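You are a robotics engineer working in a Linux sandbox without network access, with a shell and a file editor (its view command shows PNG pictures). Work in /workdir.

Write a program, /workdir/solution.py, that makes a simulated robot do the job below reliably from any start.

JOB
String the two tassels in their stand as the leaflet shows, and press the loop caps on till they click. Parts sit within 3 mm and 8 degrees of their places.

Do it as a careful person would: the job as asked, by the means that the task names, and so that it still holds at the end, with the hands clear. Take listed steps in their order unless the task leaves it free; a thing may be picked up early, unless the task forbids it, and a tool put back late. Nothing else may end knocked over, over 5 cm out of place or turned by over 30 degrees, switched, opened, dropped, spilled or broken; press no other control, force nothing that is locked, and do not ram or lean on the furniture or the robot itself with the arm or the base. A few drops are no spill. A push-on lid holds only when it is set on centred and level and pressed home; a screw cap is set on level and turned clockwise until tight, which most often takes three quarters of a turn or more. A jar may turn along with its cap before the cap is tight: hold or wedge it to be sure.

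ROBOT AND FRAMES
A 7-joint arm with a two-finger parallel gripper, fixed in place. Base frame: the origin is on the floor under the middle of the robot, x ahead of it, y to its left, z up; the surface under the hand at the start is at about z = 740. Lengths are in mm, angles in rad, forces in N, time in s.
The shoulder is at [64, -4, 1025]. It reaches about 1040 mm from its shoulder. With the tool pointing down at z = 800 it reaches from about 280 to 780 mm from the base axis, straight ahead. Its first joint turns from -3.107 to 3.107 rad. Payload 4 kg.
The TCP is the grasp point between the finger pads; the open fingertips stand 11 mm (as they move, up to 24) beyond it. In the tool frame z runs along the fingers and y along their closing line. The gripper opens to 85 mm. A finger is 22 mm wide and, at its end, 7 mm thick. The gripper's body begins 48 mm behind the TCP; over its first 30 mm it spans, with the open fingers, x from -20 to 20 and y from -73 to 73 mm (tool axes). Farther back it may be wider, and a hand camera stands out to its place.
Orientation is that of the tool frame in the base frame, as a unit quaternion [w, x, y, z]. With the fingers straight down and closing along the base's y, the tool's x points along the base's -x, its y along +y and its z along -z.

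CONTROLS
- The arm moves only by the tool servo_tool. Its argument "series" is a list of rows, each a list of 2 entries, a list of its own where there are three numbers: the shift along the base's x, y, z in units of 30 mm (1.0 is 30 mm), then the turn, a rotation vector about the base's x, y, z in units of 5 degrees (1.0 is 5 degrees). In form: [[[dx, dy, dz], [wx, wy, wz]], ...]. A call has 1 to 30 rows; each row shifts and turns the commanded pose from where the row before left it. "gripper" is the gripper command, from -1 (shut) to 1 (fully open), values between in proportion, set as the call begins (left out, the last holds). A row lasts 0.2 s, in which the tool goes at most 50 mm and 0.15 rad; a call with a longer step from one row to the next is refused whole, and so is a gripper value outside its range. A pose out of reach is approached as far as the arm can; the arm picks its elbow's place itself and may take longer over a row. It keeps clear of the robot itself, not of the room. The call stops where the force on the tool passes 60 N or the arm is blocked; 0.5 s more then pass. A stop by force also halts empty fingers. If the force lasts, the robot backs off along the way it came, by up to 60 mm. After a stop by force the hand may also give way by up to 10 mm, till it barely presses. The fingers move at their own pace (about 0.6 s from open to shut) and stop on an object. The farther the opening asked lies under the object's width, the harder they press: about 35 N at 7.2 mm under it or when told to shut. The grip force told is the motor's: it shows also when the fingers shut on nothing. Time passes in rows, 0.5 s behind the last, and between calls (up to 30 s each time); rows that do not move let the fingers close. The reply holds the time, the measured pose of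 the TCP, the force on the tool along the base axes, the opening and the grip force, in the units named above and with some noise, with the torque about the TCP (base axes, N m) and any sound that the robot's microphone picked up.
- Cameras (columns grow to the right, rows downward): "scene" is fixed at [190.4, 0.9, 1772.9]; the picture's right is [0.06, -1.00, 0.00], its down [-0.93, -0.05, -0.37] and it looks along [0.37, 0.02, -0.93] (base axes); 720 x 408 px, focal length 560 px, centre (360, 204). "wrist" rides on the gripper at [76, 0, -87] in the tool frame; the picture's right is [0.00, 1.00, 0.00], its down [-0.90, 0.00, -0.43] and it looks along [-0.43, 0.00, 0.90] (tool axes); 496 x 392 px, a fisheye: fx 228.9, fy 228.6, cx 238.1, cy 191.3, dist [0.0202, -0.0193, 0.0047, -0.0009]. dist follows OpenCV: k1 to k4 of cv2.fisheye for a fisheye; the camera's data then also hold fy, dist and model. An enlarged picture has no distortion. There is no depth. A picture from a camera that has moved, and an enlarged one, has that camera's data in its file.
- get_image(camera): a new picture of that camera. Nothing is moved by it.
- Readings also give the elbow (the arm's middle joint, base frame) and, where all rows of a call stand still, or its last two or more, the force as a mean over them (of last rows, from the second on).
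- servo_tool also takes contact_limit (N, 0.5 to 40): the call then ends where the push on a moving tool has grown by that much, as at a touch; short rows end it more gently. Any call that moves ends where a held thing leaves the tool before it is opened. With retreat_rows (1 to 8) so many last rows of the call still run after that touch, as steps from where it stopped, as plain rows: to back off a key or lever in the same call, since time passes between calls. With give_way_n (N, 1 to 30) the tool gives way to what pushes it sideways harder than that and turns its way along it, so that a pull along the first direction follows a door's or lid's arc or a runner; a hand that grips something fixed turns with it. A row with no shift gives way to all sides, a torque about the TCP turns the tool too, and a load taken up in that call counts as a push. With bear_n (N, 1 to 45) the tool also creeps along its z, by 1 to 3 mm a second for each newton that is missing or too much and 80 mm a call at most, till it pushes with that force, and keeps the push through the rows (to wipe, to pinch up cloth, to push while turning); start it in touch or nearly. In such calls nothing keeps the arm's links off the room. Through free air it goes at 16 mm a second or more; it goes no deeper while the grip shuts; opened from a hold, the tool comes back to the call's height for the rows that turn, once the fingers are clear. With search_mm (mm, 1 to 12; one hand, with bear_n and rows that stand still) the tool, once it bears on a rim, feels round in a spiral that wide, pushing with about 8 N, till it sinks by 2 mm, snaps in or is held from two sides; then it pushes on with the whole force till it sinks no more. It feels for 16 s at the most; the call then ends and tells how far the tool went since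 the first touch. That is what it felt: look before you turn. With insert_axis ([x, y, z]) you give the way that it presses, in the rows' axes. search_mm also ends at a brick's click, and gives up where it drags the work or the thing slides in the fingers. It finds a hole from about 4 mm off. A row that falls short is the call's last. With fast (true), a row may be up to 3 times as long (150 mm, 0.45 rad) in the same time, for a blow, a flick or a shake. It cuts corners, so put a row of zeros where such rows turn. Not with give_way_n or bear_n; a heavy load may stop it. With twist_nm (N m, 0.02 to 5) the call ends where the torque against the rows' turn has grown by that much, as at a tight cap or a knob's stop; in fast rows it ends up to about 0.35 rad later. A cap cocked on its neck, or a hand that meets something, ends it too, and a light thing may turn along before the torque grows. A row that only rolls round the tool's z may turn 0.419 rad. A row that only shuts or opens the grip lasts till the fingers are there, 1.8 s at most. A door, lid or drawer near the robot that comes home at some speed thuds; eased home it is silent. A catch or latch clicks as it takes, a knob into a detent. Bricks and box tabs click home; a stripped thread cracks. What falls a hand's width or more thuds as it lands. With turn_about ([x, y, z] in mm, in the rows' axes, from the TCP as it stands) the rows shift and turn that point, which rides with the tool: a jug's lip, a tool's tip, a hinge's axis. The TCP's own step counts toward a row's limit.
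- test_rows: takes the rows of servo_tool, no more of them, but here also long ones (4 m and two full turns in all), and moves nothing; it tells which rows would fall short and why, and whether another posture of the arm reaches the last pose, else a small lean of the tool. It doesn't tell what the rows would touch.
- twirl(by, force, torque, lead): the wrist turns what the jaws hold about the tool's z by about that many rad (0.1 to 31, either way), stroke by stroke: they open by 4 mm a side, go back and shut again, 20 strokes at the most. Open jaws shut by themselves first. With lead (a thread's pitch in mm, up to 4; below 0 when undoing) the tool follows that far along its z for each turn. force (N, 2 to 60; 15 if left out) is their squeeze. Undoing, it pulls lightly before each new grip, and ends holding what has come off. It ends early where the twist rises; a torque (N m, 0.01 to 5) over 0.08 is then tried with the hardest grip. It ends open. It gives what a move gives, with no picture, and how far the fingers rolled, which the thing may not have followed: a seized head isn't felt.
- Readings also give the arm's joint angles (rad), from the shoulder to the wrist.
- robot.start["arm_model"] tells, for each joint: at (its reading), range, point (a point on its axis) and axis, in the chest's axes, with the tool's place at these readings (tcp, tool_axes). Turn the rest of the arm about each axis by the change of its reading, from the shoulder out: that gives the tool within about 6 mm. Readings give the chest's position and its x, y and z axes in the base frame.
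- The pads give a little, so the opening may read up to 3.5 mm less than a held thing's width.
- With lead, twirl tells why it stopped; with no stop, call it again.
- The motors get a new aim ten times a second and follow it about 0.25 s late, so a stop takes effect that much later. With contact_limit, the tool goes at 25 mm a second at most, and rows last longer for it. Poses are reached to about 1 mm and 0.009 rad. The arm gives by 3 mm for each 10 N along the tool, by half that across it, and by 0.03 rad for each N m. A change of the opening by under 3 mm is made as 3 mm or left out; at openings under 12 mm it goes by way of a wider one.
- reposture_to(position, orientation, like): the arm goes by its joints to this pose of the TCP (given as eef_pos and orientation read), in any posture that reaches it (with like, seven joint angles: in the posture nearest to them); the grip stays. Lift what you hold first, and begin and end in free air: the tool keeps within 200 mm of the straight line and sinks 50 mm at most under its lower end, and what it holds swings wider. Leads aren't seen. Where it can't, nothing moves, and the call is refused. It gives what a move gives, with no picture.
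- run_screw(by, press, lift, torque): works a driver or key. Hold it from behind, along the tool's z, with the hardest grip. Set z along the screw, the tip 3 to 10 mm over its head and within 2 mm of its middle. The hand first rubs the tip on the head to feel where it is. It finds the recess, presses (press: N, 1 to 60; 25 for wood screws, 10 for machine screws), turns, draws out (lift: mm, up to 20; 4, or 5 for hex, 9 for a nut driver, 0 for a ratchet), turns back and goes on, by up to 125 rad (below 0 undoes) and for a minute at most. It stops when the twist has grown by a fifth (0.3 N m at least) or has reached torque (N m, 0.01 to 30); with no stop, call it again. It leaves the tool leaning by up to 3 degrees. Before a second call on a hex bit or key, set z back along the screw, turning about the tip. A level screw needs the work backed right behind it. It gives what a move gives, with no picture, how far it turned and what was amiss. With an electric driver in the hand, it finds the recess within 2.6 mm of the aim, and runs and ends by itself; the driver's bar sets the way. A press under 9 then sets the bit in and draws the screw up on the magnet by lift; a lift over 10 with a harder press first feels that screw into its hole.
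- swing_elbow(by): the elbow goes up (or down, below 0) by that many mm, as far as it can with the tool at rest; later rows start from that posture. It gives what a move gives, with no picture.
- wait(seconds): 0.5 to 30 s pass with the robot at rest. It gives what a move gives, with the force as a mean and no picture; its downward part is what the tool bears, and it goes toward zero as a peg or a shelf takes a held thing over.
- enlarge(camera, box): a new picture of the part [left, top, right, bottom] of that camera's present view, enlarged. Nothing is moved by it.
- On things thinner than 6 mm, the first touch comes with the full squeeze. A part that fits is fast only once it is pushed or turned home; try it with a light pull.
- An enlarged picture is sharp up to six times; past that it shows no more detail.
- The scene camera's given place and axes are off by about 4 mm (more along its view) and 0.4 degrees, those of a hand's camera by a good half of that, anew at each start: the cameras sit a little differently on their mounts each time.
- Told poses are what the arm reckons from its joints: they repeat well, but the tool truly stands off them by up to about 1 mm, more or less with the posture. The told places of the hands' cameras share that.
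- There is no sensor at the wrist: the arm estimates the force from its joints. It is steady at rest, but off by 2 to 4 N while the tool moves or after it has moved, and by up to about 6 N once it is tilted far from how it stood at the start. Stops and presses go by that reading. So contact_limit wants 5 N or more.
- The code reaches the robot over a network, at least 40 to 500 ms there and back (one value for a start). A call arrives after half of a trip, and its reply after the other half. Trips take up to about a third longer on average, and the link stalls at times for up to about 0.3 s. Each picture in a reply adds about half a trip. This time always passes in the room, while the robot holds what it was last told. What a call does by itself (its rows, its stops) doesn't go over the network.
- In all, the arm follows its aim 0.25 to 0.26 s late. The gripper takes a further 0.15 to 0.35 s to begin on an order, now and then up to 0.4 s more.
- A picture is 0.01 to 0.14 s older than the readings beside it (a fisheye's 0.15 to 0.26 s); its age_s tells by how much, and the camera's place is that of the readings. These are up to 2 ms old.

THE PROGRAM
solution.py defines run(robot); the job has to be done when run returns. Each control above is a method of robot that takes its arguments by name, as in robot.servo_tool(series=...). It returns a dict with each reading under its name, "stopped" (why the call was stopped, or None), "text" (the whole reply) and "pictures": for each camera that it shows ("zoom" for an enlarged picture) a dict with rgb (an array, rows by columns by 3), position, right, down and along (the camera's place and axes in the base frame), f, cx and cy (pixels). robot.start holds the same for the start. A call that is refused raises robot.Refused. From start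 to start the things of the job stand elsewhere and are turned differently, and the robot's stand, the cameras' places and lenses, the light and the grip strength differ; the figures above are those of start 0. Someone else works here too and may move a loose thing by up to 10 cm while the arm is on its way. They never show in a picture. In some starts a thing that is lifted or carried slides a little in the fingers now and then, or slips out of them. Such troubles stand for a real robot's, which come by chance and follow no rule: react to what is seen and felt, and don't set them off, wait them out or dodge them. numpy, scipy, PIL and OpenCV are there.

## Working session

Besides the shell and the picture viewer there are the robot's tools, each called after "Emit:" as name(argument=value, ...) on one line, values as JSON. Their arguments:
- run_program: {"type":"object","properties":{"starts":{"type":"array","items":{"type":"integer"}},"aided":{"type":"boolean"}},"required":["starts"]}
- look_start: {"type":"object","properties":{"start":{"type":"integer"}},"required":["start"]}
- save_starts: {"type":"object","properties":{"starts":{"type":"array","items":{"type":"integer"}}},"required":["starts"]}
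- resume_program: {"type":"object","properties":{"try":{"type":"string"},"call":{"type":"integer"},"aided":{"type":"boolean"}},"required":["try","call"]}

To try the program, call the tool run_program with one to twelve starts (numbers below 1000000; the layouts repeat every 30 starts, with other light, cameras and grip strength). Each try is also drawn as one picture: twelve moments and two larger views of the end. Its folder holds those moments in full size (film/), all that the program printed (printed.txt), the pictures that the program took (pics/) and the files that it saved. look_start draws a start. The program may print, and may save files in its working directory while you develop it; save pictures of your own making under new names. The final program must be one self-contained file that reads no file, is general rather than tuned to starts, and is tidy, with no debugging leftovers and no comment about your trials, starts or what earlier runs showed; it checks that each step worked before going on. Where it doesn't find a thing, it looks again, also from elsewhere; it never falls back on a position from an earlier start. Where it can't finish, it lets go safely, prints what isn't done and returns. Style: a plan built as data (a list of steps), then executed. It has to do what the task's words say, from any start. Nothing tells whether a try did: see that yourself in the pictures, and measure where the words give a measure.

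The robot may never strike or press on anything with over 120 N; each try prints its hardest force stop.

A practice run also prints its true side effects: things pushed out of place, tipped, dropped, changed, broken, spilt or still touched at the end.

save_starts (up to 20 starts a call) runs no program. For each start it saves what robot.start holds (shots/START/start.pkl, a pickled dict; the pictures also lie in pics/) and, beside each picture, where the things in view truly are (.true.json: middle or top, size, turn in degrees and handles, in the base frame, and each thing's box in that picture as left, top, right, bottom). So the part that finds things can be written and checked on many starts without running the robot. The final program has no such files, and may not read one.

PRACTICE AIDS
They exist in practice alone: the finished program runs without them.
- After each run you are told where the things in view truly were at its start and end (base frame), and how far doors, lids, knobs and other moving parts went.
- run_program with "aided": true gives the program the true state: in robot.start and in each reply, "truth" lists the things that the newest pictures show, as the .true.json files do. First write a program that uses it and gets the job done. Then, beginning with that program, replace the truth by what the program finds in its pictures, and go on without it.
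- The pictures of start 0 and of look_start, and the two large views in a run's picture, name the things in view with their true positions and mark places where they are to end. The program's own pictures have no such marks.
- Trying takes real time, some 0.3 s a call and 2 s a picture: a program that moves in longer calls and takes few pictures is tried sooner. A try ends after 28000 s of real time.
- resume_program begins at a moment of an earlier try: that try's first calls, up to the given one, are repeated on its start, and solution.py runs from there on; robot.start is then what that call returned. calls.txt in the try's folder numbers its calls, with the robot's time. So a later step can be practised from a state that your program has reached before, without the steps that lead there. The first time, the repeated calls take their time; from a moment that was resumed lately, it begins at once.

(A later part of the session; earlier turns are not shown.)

Emit:
run_program(starts=[50,51,56,58,83,95,97,100,102,104,107,109])

```text
start 50: the program ran to its end; ended at 1585 s after 1076 calls; force stops 0; side effects: none; picture: runs/030_start50/film.png
truly, at the start (base frame, mm): tassel skirt middle [675.0, 305.0, 841.0], turned -143.0 degrees; ruff middle [554.0, 312.0, 755.0], turned 158.0 degrees; bell mould middle [462.0, 277.0, 763.0], turned -36.0 degrees; collar middle [722.0, 64.0, 753.0], turned 51.0 degrees; ball mould middle [660.0, 225.0, 762.0], turned -159.0 degrees; disc bead middle [434.0, 89.0, 744.0], turned -89.0 degrees; small bead middle [449.0, 171.0, 757.0], turned 121.0 degrees; tassel skirt middle [578.0, -466.0, 841.0], turned -78.0 degrees; ruff middle [678.0, -259.0, 755.0], turned -23.0 degrees; bell mould middle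 [364.0, -306.0, 755.0], turned -55.0 degrees; collar middle [444.0, -532.0, 751.0], turned 26.0 degrees; ball mould middle [685.0, -368.0, 762.0], turned -6.0 degrees; disc bead middle [678.0, -50.0, 753.0], turned -30.0 degrees; small bead middle [383.0, -245.0, 748.0], turned 138.0 degrees; loop cap middle [699.0, 138.0, 757.0], turned -120.0 degrees; loop cap middle [699.0, -419.0, 757.0], turned 27.0 degrees
truly, at the end (base frame, mm): tassel skirt middle [524.0, -51.0, 861.0], turned -122.0 degrees; ruff middle [523.0, -181.0, 847.0], turned 108.0 degrees; bell mould middle [523.0, -182.0, 868.0], turned -74.0 degrees; collar middle [523.0, -52.0, 887.0], turned 17.0 degrees; ball mould middle [523.0, -51.0, 905.0], turned 172.0 degrees; disc bead middle [523.0, -181.0, 923.0], turned -127.0 degrees; small bead middle [524.0, -51.0, 936.0], turned 140.0 degrees; tassel skirt middle [523.0, -181.0, 861.0], turned -9.0 degrees; ruff middle [523.0, -52.0, 847.0], turned -3.0 degrees; bell mould middle [524.0, -52.0, 868.0], turned 27.0 degrees; collar middle [523.0, -182.0, 887.0], turned -178.0 degrees; ball mould middle [523.0, -181.0, 905.0], turned 6.0 degrees; disc bead middle [523.0, -51.0, 923.0], turned -30.0 degrees; small bead middle [523.0, -181.0, 936.0], turned 108.0 degrees; loop cap middle [523.0, -181.0, 961.0], turned 90.0 degrees; loop cap middle [524.0, -51.0, 961.0], turned -90.0 degrees
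string the right disc bead: the disc bead is no longer where it was
set the left loop cap on: the loop cap is no longer where it was
set the left loop cap on: the loop cap has turned in the fingers
Both tassels are strung, and both caps have clicked.

start 51: the program ran to its end; ended at 1254 s after 983 calls; force stops 0; side effects: none; picture: runs/030_start51/film.png
truly, at the start (base frame, mm): tassel skirt middle [748.0, 199.0, 841.0], turned 5.0 degrees; ruff middle [525.0, 443.0, 755.0], turned -175.0 degrees; bell mould middle [683.0, 405.0, 763.0], turned 169.0 degrees; collar middle [685.0, 329.0, 753.0], turned -121.0 degrees; ball mould middle [755.0, 446.0, 762.0], turned -153.0 degrees; disc bead middle [751.0, 133.0, 753.0], turned 138.0 degrees; small bead middle [524.0, 313.0, 757.0], turned 176.0 degrees; tassel skirt middle [766.0, 46.0, 841.0], turned -14.0 degrees; ruff middle [693.0, -275.0, 755.0], turned 49.0 degrees; bell mould middle [585.0, -110.0, 763.0], turned -69.0 degrees; collar middle [709.0, -100.0, 753.0], turned -151.0 degrees; ball mould middle [644.0, -2.0, 762.0], turned 8.0 degrees; disc bead middle [742.0, -177.0, 753.0], turned -38.0 degrees; small bead middle [452.0, -19.0, 748.0], turned 99.0 degrees; loop cap middle [691.0, 475.0, 757.0], turned 124.0 degrees; loop cap middle [758.0, -131.0, 757.0], turned -177.0 degrees
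truly, at the end (base frame, mm): tassel skirt middle [573.0, 199.0, 861.0], turned -28.0 degrees; ruff middle [573.0, 199.0, 847.0], turned 165.0 degrees; bell mould middle [573.0, 200.0, 868.0], turned 163.0 degrees; collar middle [573.0, 199.0, 887.0], turned -128.0 degrees; ball mould middle [573.0, 69.0, 905.0], turned -168.0 degrees; disc bead middle [573.0, 199.0, 923.0], turned 91.0 degrees; small bead middle [574.0, 199.0, 936.0], turned 154.0 degrees; tassel skirt middle [573.0, 69.0, 861.0], turned -19.0 degrees; ruff middle [573.0, 69.0, 847.0], turned 79.0 degrees; bell mould middle [573.0, 69.0, 868.0], turned -50.0 degrees; collar middle [572.0, 69.0, 887.0], turned -132.0 degrees; ball mould middle [573.0, 199.0, 905.0], turned -61.0 degrees; disc bead middle [573.0, 69.0, 923.0], turned -77.0 degrees; small bead middle [572.0, 69.0, 936.0], turned 59.0 degrees; loop cap middle [573.0, 200.0, 961.0], turned 90.0 degrees; loop cap middle [573.0, 69.0, 961.0], turned 90.0 degrees
Both tassels are strung, and both caps have clicked.

start 56: the program ran to its end; ended at 1349 s after 981 calls; force stops 0; side effects: none; picture: runs/030_start56/film.png
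truly, at the start (base frame, mm): tassel skirt middle [690.0, 451.0, 841.0], turned 98.0 degrees; ruff middle [441.0, 254.0, 753.0], turned -65.0 degrees; bell mould middle [617.0, 341.0, 763.0], turned -146.0 degrees; collar middle [386.0, 390.0, 744.0], turned 10.0 degrees; ball mould middle [703.0, 364.0, 762.0], turned -170.0 degrees; disc bead middle [530.0, 443.0, 753.0], turned -78.0 degrees; small bead middle [539.0, 504.0, 757.0], turned -61.0 degrees; tassel skirt middle [562.0, -305.0, 841.0], turned 64.0 degrees; ruff middle [454.0, -326.0, 755.0], turned 157.0 degrees; bell mould middle [719.0, -258.0, 763.0], turned -47.0 degrees; collar middle [376.0, -75.0, 744.0], turned -124.0 degrees; ball mould middle [686.0, -81.0, 762.0], turned -91.0 degrees; disc bead middle [460.0, -198.0, 753.0], turned -116.0 degrees; small bead middle [471.0, -115.0, 757.0], turned -108.0 degrees; loop cap middle [715.0, 164.0, 757.0], turned 101.0 degrees; loop cap middle [733.0, -37.0, 757.0], turned 26.0 degrees
truly, at the end (base frame, mm): tassel skirt middle [525.0, 148.0, 861.0], turned 32.0 degrees; ruff middle [525.0, 148.0, 847.0], turned -44.0 degrees; bell mould middle [524.0, 149.0, 868.0], turned -165.0 degrees; collar middle [524.0, 18.0, 887.0], turned -19.0 degrees; ball mould middle [524.0, 148.0, 905.0], turned 180.0 degrees; disc bead middle [524.0, 149.0, 923.0], turned -108.0 degrees; small bead middle [523.0, 18.0, 936.0], turned -102.0 degrees; tassel skirt middle [524.0, 18.0, 861.0], turned 150.0 degrees; ruff middle [524.0, 18.0, 847.0], turned 177.0 degrees; bell mould middle [524.0, 18.0, 868.0], turned -45.0 degrees; collar middle [525.0, 148.0, 887.0], turned -20.0 degrees; ball mould middle [523.0, 18.0, 905.0], turned -84.0 degrees; disc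 bead middle [524.0, 19.0, 923.0], turned -116.0 degrees; small bead middle [525.0, 149.0, 936.0], turned -36.0 degrees; loop cap middle [525.0, 149.0, 961.0], turned 90.0 degrees; loop cap middle [524.0, 18.0, 961.0], turned 90.0 degrees
Both tassels are strung, and both caps have clicked.

start 58: the program ran to its end; ended at 1487 s after 992 calls; force stops 0; side effects: none; picture: runs/030_start58/film.png
truly, at the start (base frame, mm): tassel skirt middle [706.0, 512.0, 841.0], turned -19.0 degrees; ruff middle [697.0, 390.0, 755.0], turned 63.0 degrees; bell mould middle [509.0, 384.0, 763.0], turned -80.0 degrees; collar middle [490.0, 466.0, 753.0], turned -45.0 degrees; ball mould middle [686.0, 302.0, 762.0], turned 135.0 degrees; disc bead middle [707.0, 176.0, 753.0], turned 120.0 degrees; small bead middle [608.0, 370.0, 757.0], turned 92.0 degrees; tassel skirt middle [704.0, -40.0, 841.0], turned 167.0 degrees; ruff middle [632.0, -24.0, 755.0], turned 173.0 degrees; bell mould middle [584.0, -102.0, 763.0], turned -138.0 degrees; collar middle [735.0, -104.0, 753.0], turned 47.0 degrees; ball mould middle [727.0, 79.0, 762.0], turned 137.0 degrees; disc bead middle [314.0, 4.0, 744.0], turned -159.0 degrees; small bead middle [328.0, 49.0, 748.0], turned 99.0 degrees; loop cap middle [487.0, 552.0, 757.0], turned -65.0 degrees; loop cap middle [605.0, -237.0, 757.0], turned 48.0 degrees
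truly, at the end (base frame, mm): tassel skirt middle [524.0, 119.0, 861.0], turned 119.0 degrees; ruff middle [523.0, 248.0, 847.0], turned 8.0 degrees; bell mould middle [524.0, 249.0, 868.0], turned -88.0 degrees; collar middle [523.0, 248.0, 887.0], turned -65.0 degrees; ball mould middle [524.0, 248.0, 905.0], turned 64.0 degrees; disc bead middle [523.0, 248.0, 923.0], turned -155.0 degrees; small bead middle [523.0, 248.0, 936.0], turned 2.0 degrees; tassel skirt middle [524.0, 248.0, 861.0], turned -120.0 degrees; ruff middle [524.0, 119.0, 847.0], turned 154.0 degrees; bell mould middle [525.0, 119.0, 868.0], turned -125.0 degrees; collar middle [525.0, 119.0, 887.0], turned 67.0 degrees; ball mould middle [524.0, 119.0, 905.0], turned 135.0 degrees; disc bead middle [524.0, 119.0, 923.0], turned 121.0 degrees; small bead middle [524.0, 118.0, 936.0], turned -165.0 degrees; loop cap middle [524.0, 249.0, 961.0], turned 90.0 degrees; loop cap middle [524.0, 119.0, 961.0], turned 90.0 degrees
stand a skirt in the left socket: a move was cut short (stopped in row 17: the held thing left the tool; the commanded pose is now the measured one)
Both tassels are strung, and both caps have clicked.

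start 83: the program ran to its end; ended at 1565 s after 995 calls; force stops 0; side effects: none; picture: runs/030_start83/film.png
truly, at the start (base frame, mm): tassel skirt middle [764.0, 255.0, 841.0], turned -76.0 degrees; ruff middle [586.0, 323.0, 755.0], turned -84.0 degrees; bell mould middle [670.0, 342.0, 763.0], turned 139.0 degrees; collar middle [482.0, 328.0, 744.0], turned 116.0 degrees; ball mould middle [570.0, 548.0, 762.0], turned -87.0 degrees; disc bead middle [388.0, 392.0, 744.0], turned -70.0 degrees; small bead middle [591.0, 499.0, 757.0], turned -156.0 degrees; tassel skirt middle [751.0, -19.0, 841.0], turned 156.0 degrees; ruff middle [599.0, -156.0, 755.0], turned 89.0 degrees; bell mould middle [656.0, -261.0, 763.0], turned 139.0 degrees; collar middle [737.0, -82.0, 753.0], turned 14.0 degrees; ball mould middle [398.0, -52.0, 753.0], turned 119.0 degrees; disc bead middle [667.0, -187.0, 753.0], turned 45.0 degrees; small bead middle [535.0, -165.0, 757.0], turned 110.0 degrees; loop cap middle [447.0, 276.0, 748.0], turned 161.0 degrees; loop cap middle [694.0, -23.0, 757.0], turned -73.0 degrees
truly, at the end (base frame, mm): tassel skirt middle [574.0, 199.0, 861.0], turned -36.0 degrees; ruff middle [573.0, 199.0, 847.0], turned -11.0 degrees; bell mould middle [574.0, 200.0, 868.0], turned 127.0 degrees; collar middle [574.0, 199.0, 887.0], turned 122.0 degrees; ball mould middle [573.0, 69.0, 905.0], turned -175.0 degrees; disc bead middle [573.0, 200.0, 923.0], turned -99.0 degrees; small bead middle [574.0, 199.0, 936.0], turned -176.0 degrees; tassel skirt middle [573.0, 69.0, 861.0], turned 159.0 degrees; ruff middle [574.0, 69.0, 847.0], turned 110.0 degrees; bell mould middle [573.0, 68.0, 868.0], turned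 169.0 degrees; collar middle [573.0, 68.0, 887.0], turned 25.0 degrees; ball mould middle [573.0, 199.0, 905.0], turned -140.0 degrees; disc bead middle [574.0, 69.0, 923.0], turned 74.0 degrees; small bead middle [573.0, 69.0, 936.0], turned 141.0 degrees; loop cap middle [574.0, 200.0, 961.0], turned 90.0 degrees; loop cap middle [573.0, 69.0, 961.0], turned 90.0 degrees
stand a skirt in the right socket: a move was cut short (stopped in row 5: the held thing left the tool; the commanded pose is now the measured one)
Both tassels are strung, and both caps have clicked.

start 95: the program ran to its end; ended at 1102 s after 921 calls; force stops 0; side effects: none; picture: runs/030_start95/film.png
truly, at the start (base frame, mm): tassel skirt middle [930.0, -86.0, 841.0], turned -108.0 degrees; ruff middle [605.0, 116.0, 746.0], turned -104.0 degrees; bell mould middle [718.0, -213.0, 763.0], turned 103.0 degrees; collar middle [810.0, -273.0, 753.0], turned -135.0 degrees; ball mould middle [702.0, -305.0, 762.0], turned -93.0 degrees; disc bead middle [740.0, -139.0, 753.0], turned 119.0 degrees; small bead middle [604.0, -103.0, 757.0], turned 47.0 degrees; tassel skirt middle [344.0, -593.0, 841.0], turned -165.0 degrees; ruff middle [284.0, -341.0, 746.0], turned -50.0 degrees; bell mould middle [320.0, -445.0, 763.0], turned 166.0 degrees; collar middle [362.0, -279.0, 744.0], turned -146.0 degrees; ball mould middle [393.0, -345.0, 762.0], turned -22.0 degrees; disc bead middle [561.0, -414.0, 753.0], turned -57.0 degrees; small bead middle [513.0, -573.0, 757.0], turned 4.0 degrees; loop cap middle [637.0, -41.0, 748.0], turned -73.0 degrees; loop cap middle [628.0, -448.0, 757.0], turned -2.0 degrees
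truly, at the end (base frame, mm): tassel skirt middle [617.0, -195.0, 861.0], turned -87.0 degrees; ruff middle [617.0, -194.0, 847.0], turned -138.0 degrees; bell mould middle [617.0, -195.0, 868.0], turned -179.0 degrees; collar middle [617.0, -195.0, 887.0], turned -127.0 degrees; ball mould middle [616.0, -195.0, 905.0], turned -148.0 degrees; disc bead middle [617.0, -194.0, 923.0], turned -175.0 degrees; small bead middle [616.0, -195.0, 936.0], turned 60.0 degrees; tassel skirt middle [526.0, -286.0, 861.0], turned -93.0 degrees; ruff middle [527.0, -286.0, 847.0], turned -75.0 degrees; bell mould middle [526.0, -287.0, 868.0], turned -169.0 degrees; collar middle [527.0, -286.0, 887.0], turned -178.0 degrees; ball mould middle [526.0, -285.0, 905.0], turned -5.0 degrees; disc bead middle [526.0, -286.0, 923.0], turned -138.0 degrees; small bead middle [526.0, -286.0, 936.0], turned 28.0 degrees; loop cap middle [617.0, -195.0, 961.0], turned 45.0 degrees; loop cap middle [526.0, -286.0, 961.0], turned 45.0 degrees
Both tassels are strung, and both caps have clicked.

start 97: the program ran to its end; ended at 1293 s after 1044 calls; force stops 0; side effects: none; picture: runs/030_start97/film.png
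truly, at the start (base frame, mm): tassel skirt middle [530.0, -482.0, 841.0], turned 88.0 degrees; ruff middle [594.0, -343.0, 755.0], turned 136.0 degrees; bell mould middle [606.0, -437.0, 763.0], turned -84.0 degrees; collar middle [703.0, -218.0, 753.0], turned 86.0 degrees; ball mould middle [458.0, -288.0, 762.0], turned -154.0 degrees; disc bead middle [616.0, -255.0, 753.0], turned 2.0 degrees; small bead middle [651.0, -166.0, 757.0], turned -106.0 degrees; tassel skirt middle [405.0, -652.0, 841.0], turned 79.0 degrees; ruff middle [295.0, -805.0, 755.0], turned -69.0 degrees; bell mould middle [121.0, -510.0, 755.0], turned 57.0 degrees; collar middle [138.0, -428.0, 744.0], turned 98.0 degrees; ball mould middle [204.0, -833.0, 762.0], turned 164.0 degrees; disc bead middle [158.0, -559.0, 753.0], turned 110.0 degrees; small bead middle [349.0, -745.0, 757.0], turned 84.0 degrees; loop cap middle [588.0, -223.0, 757.0], turned 45.0 degrees; loop cap middle [494.0, -569.0, 757.0], turned 14.0 degrees
truly, at the end (base frame, mm): tassel skirt middle [406.0, -406.0, 861.0], turned 126.0 degrees; ruff middle [406.0, -406.0, 847.0], turned 121.0 degrees; bell mould middle [405.0, -407.0, 868.0], turned -37.0 degrees; collar middle [314.0, -499.0, 887.0], turned 42.0 degrees; ball mould middle [406.0, -407.0, 905.0], turned -168.0 degrees; disc bead middle [406.0, -407.0, 923.0], turned -16.0 degrees; small bead middle [313.0, -498.0, 936.0], turned -159.0 degrees; tassel skirt middle [313.0, -498.0, 861.0], turned 115.0 degrees; ruff middle [313.0, -499.0, 847.0], turned -57.0 degrees; bell mould middle [314.0, -499.0, 868.0], turned 83.0 degrees; collar middle [405.0, -406.0, 887.0], turned 172.0 degrees; ball mould middle [313.0, -498.0, 905.0], turned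 -93.0 degrees; disc bead middle [313.0, -498.0, 923.0], turned -175.0 degrees; small bead middle [406.0, -407.0, 936.0], turned 106.0 degrees; loop cap middle [314.0, -498.0, 961.0], turned 45.0 degrees; loop cap middle [406.0, -407.0, 961.0], turned -135.0 degrees
string the right disc bead: a move was cut short (stopped in row 3: the held thing left the tool; the commanded pose is now the measured one)
string the right disc bead: a move was cut short (stopped in row 4: the held thing left the tool; the commanded pose is now the measured one)
Both tassels are strung, and both caps have clicked.

start 100: the program ran to its end; ended at 1156 s after 964 calls; force stops 0; side effects: none; picture: runs/030_start100/film.png
truly, at the start (base frame, mm): tassel skirt middle [696.0, 296.0, 841.0], turned -165.0 degrees; ruff middle [627.0, 126.0, 755.0], turned 13.0 degrees; bell mould middle [433.0, 179.0, 759.0], turned -49.0 degrees; collar middle [691.0, 55.0, 753.0], turned -38.0 degrees; ball mould middle [501.0, 190.0, 762.0], turned 52.0 degrees; disc bead middle [301.0, -16.0, 744.0], turned 165.0 degrees; small bead middle [716.0, 4.0, 757.0], turned 55.0 degrees; tassel skirt middle [613.0, -462.0, 841.0], turned 87.0 degrees; ruff middle [705.0, -148.0, 755.0], turned -46.0 degrees; bell mould middle [298.0, -322.0, 755.0], turned 41.0 degrees; collar middle [415.0, -260.0, 744.0], turned -85.0 degrees; ball mould middle [535.0, -249.0, 762.0], turned -172.0 degrees; disc bead middle [722.0, -413.0, 753.0], turned 4.0 degrees; small bead middle [467.0, -296.0, 757.0], turned -59.0 degrees; loop cap middle [669.0, 222.0, 757.0], turned -91.0 degrees; loop cap middle [498.0, -366.0, 757.0], turned -133.0 degrees
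truly, at the end (base frame, mm): tassel skirt middle [524.0, -50.0, 861.0], turned -148.0 degrees; ruff middle [525.0, -50.0, 847.0], turned 23.0 degrees; bell mould middle [524.0, -49.0, 868.0], turned 126.0 degrees; collar middle [524.0, -50.0, 887.0], turned -61.0 degrees; ball mould middle [524.0, -180.0, 905.0], turned 15.0 degrees; disc bead middle [524.0, -50.0, 923.0], turned 70.0 degrees; small bead middle [524.0, -49.0, 936.0], turned 56.0 degrees; tassel skirt middle [523.0, -180.0, 861.0], turned 156.0 degrees; ruff middle [523.0, -181.0, 847.0], turned 24.0 degrees; bell mould middle [523.0, -179.0, 868.0], turned 21.0 degrees; collar middle [523.0, -180.0, 887.0], turned -104.0 degrees; ball mould middle [524.0, -49.0, 905.0], turned 88.0 degrees; disc bead middle [524.0, -179.0, 923.0], turned 15.0 degrees; small bead middle [523.0, -180.0, 936.0], turned -49.0 degrees; loop cap middle [524.0, -50.0, 961.0], turned -90.0 degrees; loop cap middle [523.0, -180.0, 961.0], turned 90.0 degrees
Both tassels are strung, and both caps have clicked.

start 102: the program ran to its end; ended at 1281 s after 966 calls; force stops 0; side effects: none; picture: runs/030_start102/film.png
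truly, at the start (base frame, mm): tassel skirt middle [568.0, 376.0, 841.0], turned -10.0 degrees; ruff middle [469.0, 520.0, 754.0], turned 178.0 degrees; bell mould middle [373.0, 206.0, 755.0], turned 25.0 degrees; collar middle [407.0, 365.0, 744.0], turned 60.0 degrees; ball mould middle [666.0, 224.0, 762.0], turned -30.0 degrees; disc bead middle [710.0, 111.0, 753.0], turned -109.0 degrees; small bead middle [564.0, 478.0, 757.0], turned 91.0 degrees; tassel skirt middle [668.0, 47.0, 841.0], turned -70.0 degrees; ruff middle [340.0, -150.0, 746.0], turned 112.0 degrees; bell mould middle [734.0, -210.0, 763.0], turned -129.0 degrees; collar middle [460.0, -334.0, 753.0], turned 95.0 degrees; ball mould middle [509.0, -109.0, 762.0], turned 126.0 degrees; disc bead middle [704.0, -276.0, 753.0], turned 60.0 degrees; small bead middle [575.0, -154.0, 757.0], turned -134.0 degrees; loop cap middle [656.0, 352.0, 757.0], turned -178.0 degrees; loop cap middle [629.0, -193.0, 757.0], turned -19.0 degrees
truly, at the end (base frame, mm): ruff middle [524.0, 19.0, 847.0], turned 119.0 degrees; bell mould middle [525.0, 149.0, 868.0], turned 67.0 degrees; collar middle [524.0, 148.0, 887.0], turned 25.0 degrees; ball mould middle [524.0, 148.0, 905.0], turned -12.0 degrees; disc bead middle [525.0, 148.0, 923.0], turned -97.0 degrees; small bead middle [524.0, 20.0, 936.0], turned 51.0 degrees; tassel skirt middle [524.0, 148.0, 861.0], turned -107.0 degrees; ruff middle [524.0, 148.0, 847.0], turned -128.0 degrees; bell mould middle [524.0, 20.0, 868.0], turned -86.0 degrees; collar middle [525.0, 20.0, 887.0], turned 159.0 degrees; ball mould middle [525.0, 20.0, 905.0], turned 147.0 degrees; disc bead middle [524.0, 20.0, 923.0], turned 179.0 degrees; small bead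 middle [524.0, 148.0, 936.0], turned -92.0 degrees; loop cap middle [524.0, 149.0, 961.0], turned 90.0 degrees; loop cap middle [524.0, 20.0, 961.0], turned 90.0 degrees; tassel stand middle [524.0, 84.0, 768.0], turned -90.0 degrees
Both tassels are strung, and both caps have clicked.

start 104: the program ran to its end; ended at 1429 s after 1024 calls; force stops 0; side effects: none; picture: runs/030_start104/film.png
truly, at the start (base frame, mm): tassel skirt middle [692.0, -595.0, 841.0], turned 94.0 degrees; ruff middle [489.0, -498.0, 755.0], turned 174.0 degrees; bell mould middle [555.0, -656.0, 763.0], turned -67.0 degrees; collar middle [575.0, -479.0, 753.0], turned -162.0 degrees; ball mould middle [653.0, -661.0, 762.0], turned -2.0 degrees; disc bead middle [444.0, -584.0, 753.0], turned -46.0 degrees; small bead middle [411.0, -535.0, 757.0], turned 75.0 degrees; tassel skirt middle [148.0, -319.0, 832.0], turned -25.0 degrees; ruff middle [-127.0, -559.0, 755.0], turned 70.0 degrees; bell mould middle [59.0, -615.0, 763.0], turned 79.0 degrees; collar middle [-55.0, -296.0, 744.0], turned -73.0 degrees; ball mould middle [-66.0, -667.0, 762.0], turned 50.0 degrees; disc bead middle [253.0, -614.0, 753.0], turned 46.0 degrees; small bead middle [93.0, -254.0, 748.0], turned 149.0 degrees; loop cap middle [418.0, -376.0, 748.0], turned -76.0 degrees; loop cap middle [320.0, -645.0, 757.0], turned -177.0 degrees
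truly, at the end (base frame, mm): tassel skirt middle [218.0, -474.0, 861.0], turned 110.0 degrees; ruff middle [349.0, -474.0, 847.0], turned 163.0 degrees; bell mould middle [348.0, -473.0, 868.0], turned -75.0 degrees; collar middle [218.0, -474.0, 887.0], turned -176.0 degrees; ball mould middle [349.0, -474.0, 905.0], turned 75.0 degrees; disc bead middle [349.0, -474.0, 923.0], turned 20.0 degrees; small bead middle [348.0, -473.0, 936.0], turned 65.0 degrees; tassel skirt middle [348.0, -474.0, 861.0], turned 100.0 degrees; ruff middle [218.0, -473.0, 847.0], turned 111.0 degrees; bell mould middle [218.0, -473.0, 868.0], turned 71.0 degrees; collar middle [349.0, -474.0, 887.0], turned -95.0 degrees; ball mould middle [219.0, -473.0, 905.0], turned 78.0 degrees; disc bead middle [218.0, -473.0, 923.0], turned -36.0 degrees; small bead middle [218.0, -473.0, 936.0], turned 72.0 degrees; loop cap middle [349.0, -474.0, 961.0], turned 0.0 degrees; loop cap middle [218.0, -474.0, 961.0], turned 0.0 degrees
string the right bell mould: a move was cut short (stopped in row 12: the held thing left the tool; the commanded pose is now the measured one)
string the left collar: a move was cut short (stopped in row 6: the held thing left the tool; the commanded pose is now the measured one)
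Both tassels are strung, and both caps have clicked.

start 107: the program ran to its end; ended at 1273 s after 937 calls; force stops 0; side effects: none; picture: runs/030_start107/film.png
truly, at the start (base frame, mm): tassel skirt middle [689.0, 253.0, 841.0], turned 89.0 degrees; ruff middle [541.0, 195.0, 755.0], turned 31.0 degrees; bell mould middle [420.0, 60.0, 755.0], turned 134.0 degrees; collar middle [743.0, -45.0, 753.0], turned 4.0 degrees; ball mould middle [675.0, 181.0, 762.0], turned 61.0 degrees; disc bead middle [737.0, 27.0, 753.0], turned -130.0 degrees; small bead middle [698.0, 132.0, 757.0], turned -12.0 degrees; tassel skirt middle [748.0, -281.0, 841.0], turned 113.0 degrees; ruff middle [683.0, -561.0, 755.0], turned -74.0 degrees; bell mould middle [422.0, -470.0, 755.0], turned -130.0 degrees; collar middle [727.0, -495.0, 753.0], turned -162.0 degrees; ball mould middle [658.0, -408.0, 762.0], turned -25.0 degrees; disc bead middle [730.0, -186.0, 753.0], turned -14.0 degrees; small bead middle [637.0, -496.0, 757.0], turned 88.0 degrees; loop cap middle [496.0, -56.0, 757.0], turned -111.0 degrees; loop cap middle [487.0, -320.0, 749.0], turned 123.0 degrees
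truly, at the end (base frame, mm): ruff middle [574.0, -100.0, 847.0], turned 0.0 degrees; bell mould middle [575.0, -100.0, 868.0], turned 60.0 degrees; collar middle [574.0, -100.0, 887.0], turned -11.0 degrees; ball mould middle [575.0, -101.0, 905.0], turned 110.0 degrees; disc bead middle [573.0, -231.0, 923.0], turned -167.0 degrees; small bead middle [574.0, -101.0, 936.0], turned -33.0 degrees; tassel skirt middle [574.0, -100.0, 861.0], turned 84.0 degrees; ruff middle [573.0, -230.0, 847.0], turned -55.0 degrees; bell mould middle [573.0, -230.0, 868.0], turned -97.0 degrees; collar middle [574.0, -230.0, 887.0], turned -152.0 degrees; ball mould middle [573.0, -230.0, 905.0], turned -14.0 degrees; disc bead middle [574.0, -101.0, 923.0], turned -14.0 degrees; small bead middle [573.0, -230.0, 936.0], turned 108.0 degrees; loop cap middle [574.0, -100.0, 961.0], turned 90.0 degrees; loop cap middle [573.0, -230.0, 961.0], turned 90.0 degrees; tassel stand middle [574.0, -166.0, 768.0], turned -90.0 degrees
Both tassels are strung, and both caps have clicked.

start 109: the program ran to its end; ended at 1671 s after 1122 calls; force stops 0; side effects: none; picture: runs/030_start109/film.png
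truly, at the start (base frame, mm): tassel skirt middle [652.0, 451.0, 841.0], turned -37.0 degrees; ruff middle [509.0, 402.0, 755.0], turned 107.0 degrees; bell mould middle [641.0, 350.0, 763.0], turned 11.0 degrees; collar middle [535.0, 478.0, 753.0], turned 85.0 degrees; ball mould middle [705.0, 76.0, 762.0], turned 154.0 degrees; disc bead middle [720.0, 462.0, 753.0], turned 4.0 degrees; small bead middle [486.0, 510.0, 757.0], turned 31.0 degrees; tassel skirt middle [674.0, -164.0, 841.0], turned -126.0 degrees; ruff middle [706.0, -247.0, 755.0], turned -20.0 degrees; bell mould middle [350.0, -197.0, 755.0], turned 144.0 degrees; collar middle [541.0, -280.0, 753.0], turned 60.0 degrees; ball mould middle [515.0, -117.0, 762.0], turned -62.0 degrees; disc bead middle [699.0, -59.0, 753.0], turned 98.0 degrees; small bead middle [490.0, -329.0, 757.0], turned 156.0 degrees; loop cap middle [408.0, 346.0, 748.0], turned -33.0 degrees; loop cap middle [432.0, -118.0, 748.0], turned 83.0 degrees
truly, at the end (base frame, mm): tassel skirt middle [524.0, 149.0, 861.0], turned -102.0 degrees; ruff middle [525.0, 20.0, 847.0], turned -149.0 degrees; bell mould middle [524.0, 149.0, 868.0], turned -5.0 degrees; collar middle [524.0, 150.0, 887.0], turned 55.0 degrees; ball mould middle [523.0, 149.0, 905.0], turned -116.0 degrees; disc bead middle [523.0, 150.0, 923.0], turned -17.0 degrees; small bead middle [523.0, 149.0, 936.0], turned 0.0 degrees; tassel skirt middle [525.0, 19.0, 861.0], turned -59.0 degrees; ruff middle [523.0, 149.0, 847.0], turned 20.0 degrees; bell mould middle [524.0, 19.0, 868.0], turned -87.0 degrees; collar middle [525.0, 19.0, 887.0], turned 110.0 degrees; ball mould middle [524.0, 19.0, 905.0], turned -65.0 degrees; disc bead middle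 [524.0, 19.0, 923.0], turned 129.0 degrees; small bead middle [525.0, 20.0, 936.0], turned -149.0 degrees; loop cap middle [524.0, 149.0, 961.0], turned 90.0 degrees; loop cap middle [525.0, 19.0, 961.0], turned -90.0 degrees
string the left ruff: the ruff is no longer where it was
string the left ruff: a move was cut short (stopped in row 21: the held thing left the tool; the commanded pose is now the measured one)
string the left disc bead: a move was cut short (stopped in row 8: the held thing left the tool; the commanded pose is now the measured one)
set the right loop cap on: a move was cut short (stopped in row 7: the held thing left the tool; the commanded pose is now the measured one)
Both tassels are strung, and both caps have clicked.
```

View /workdir/runs/030_start102/film.png

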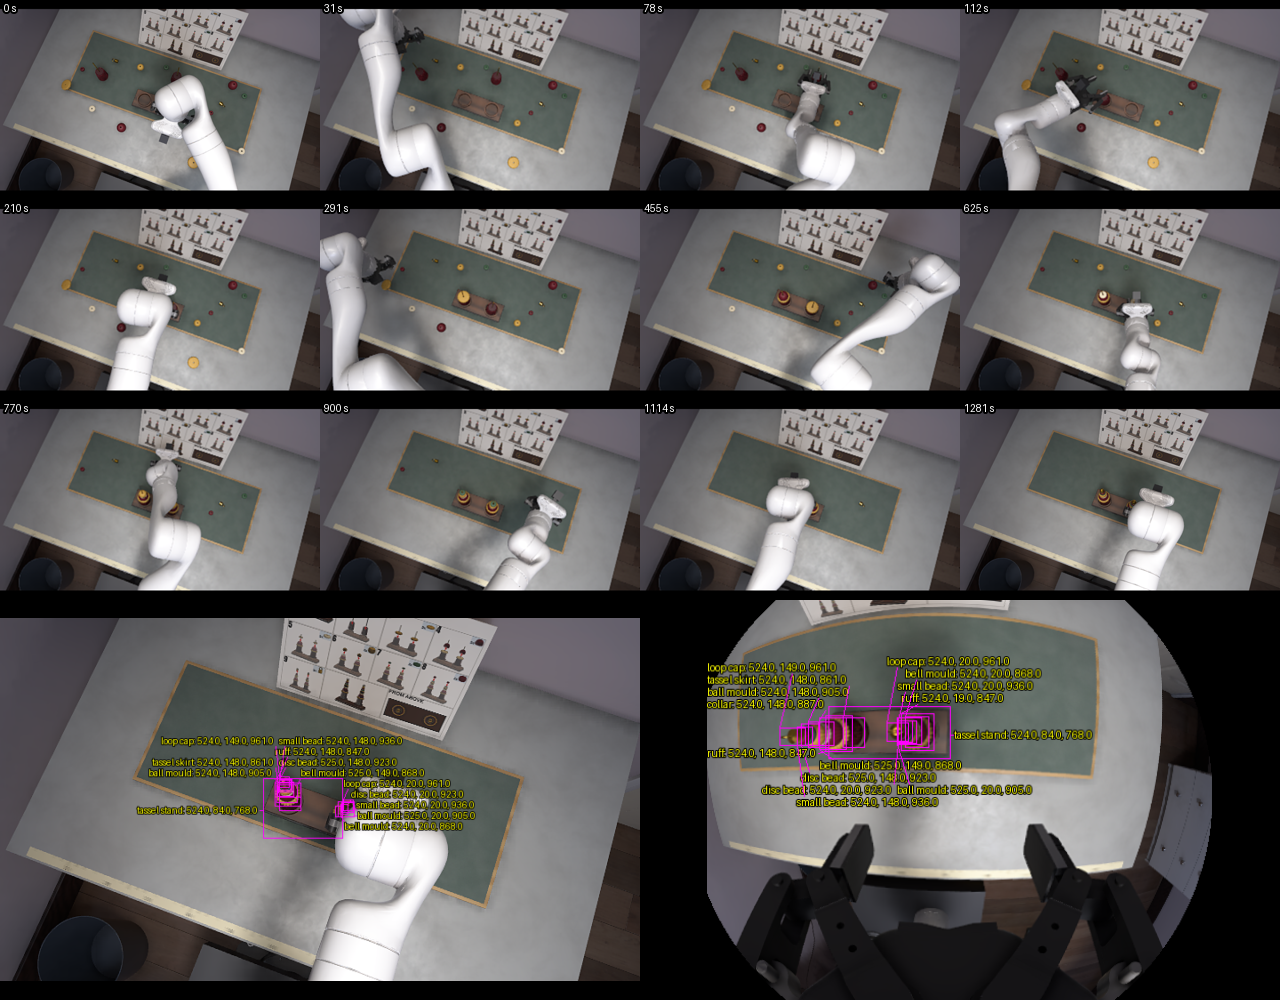

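View /workdir/runs/030_start107/film.png

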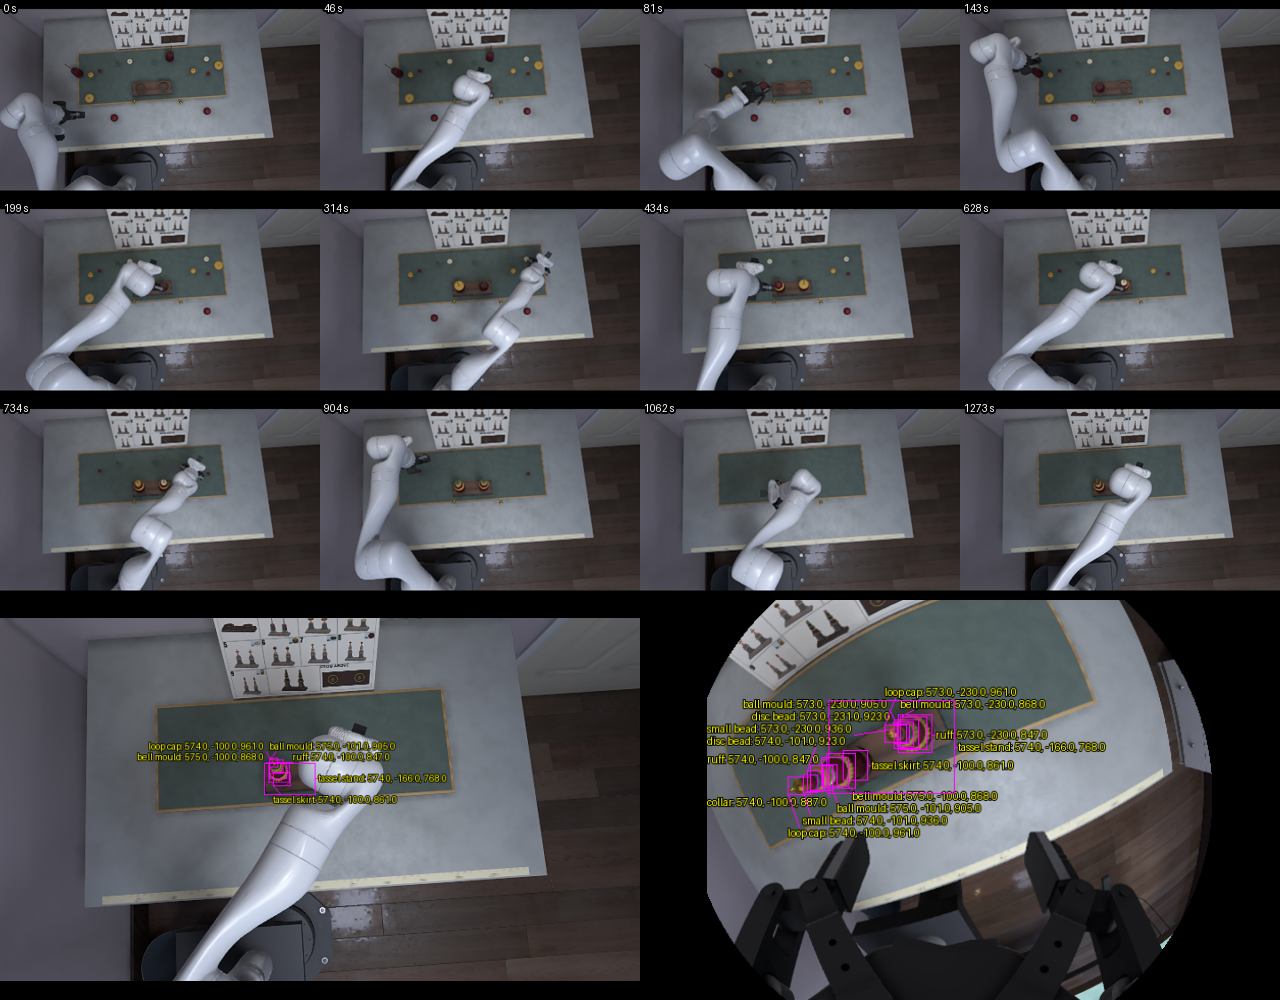

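View /workdir/runs/030_start109/film.png

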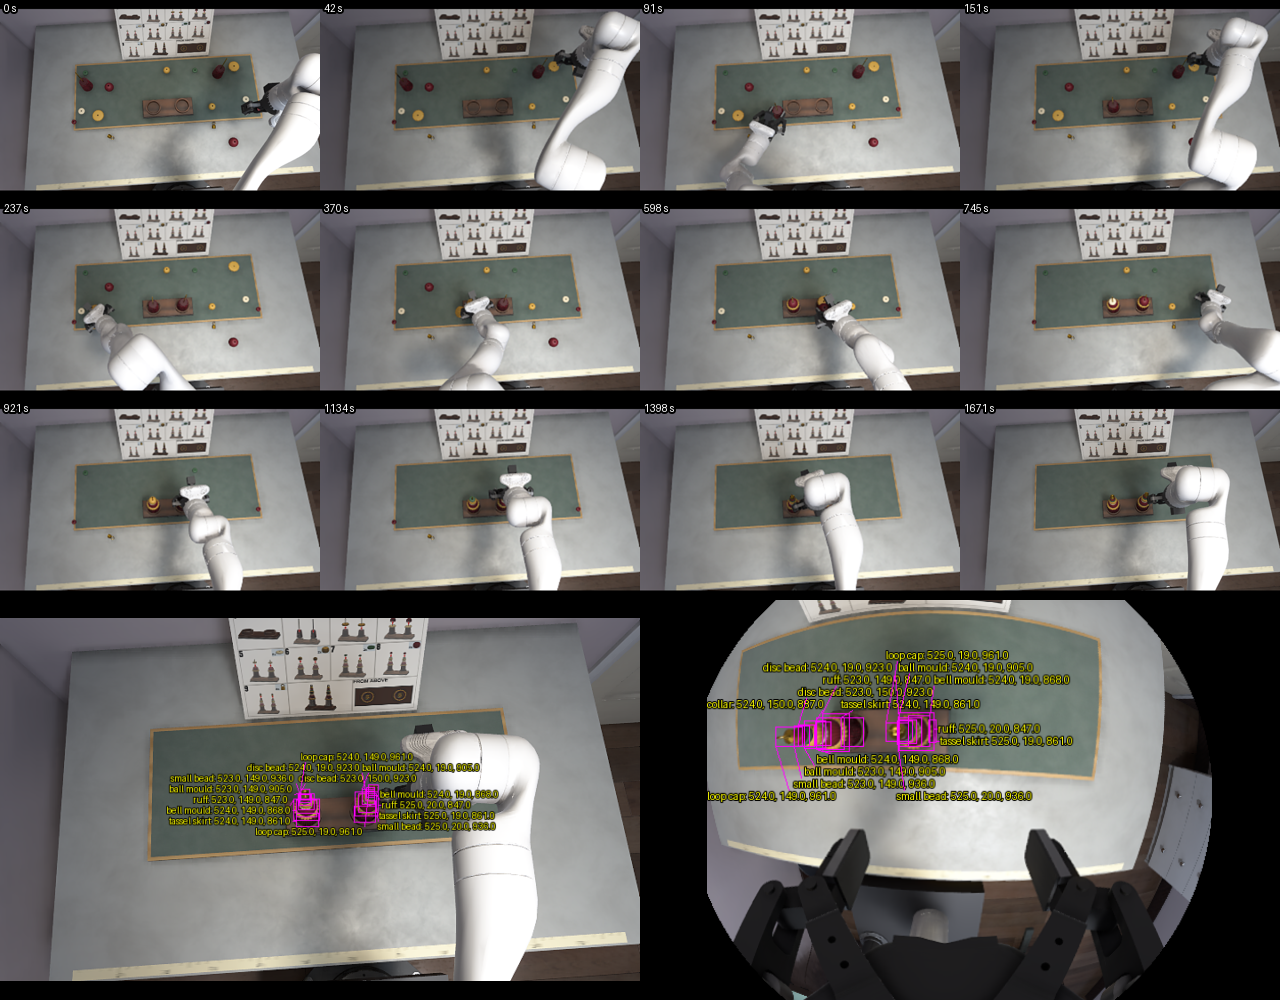

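```bash
cd /workdir && cmp solution.py runs/030_start109/solution.py && echo "solution.py is the tested file"; grep -c "left the tool" runs/030_start*/printed.txt
```

```text
solution.py is the tested file
runs/030_start100/printed.txt:0
runs/030_start102/printed.txt:0
runs/030_start104/printed.txt:2
runs/030_start107/printed.txt:0
runs/030_start109/printed.txt:3
runs/030_start50/printed.txt:0
runs/030_start51/printed.txt:0
runs/030_start56/printed.txt:0
runs/030_start58/printed.txt:1
runs/030_start83/printed.txt:1
runs/030_start95/printed.txt:0
runs/030_start97/printed.txt:2
```

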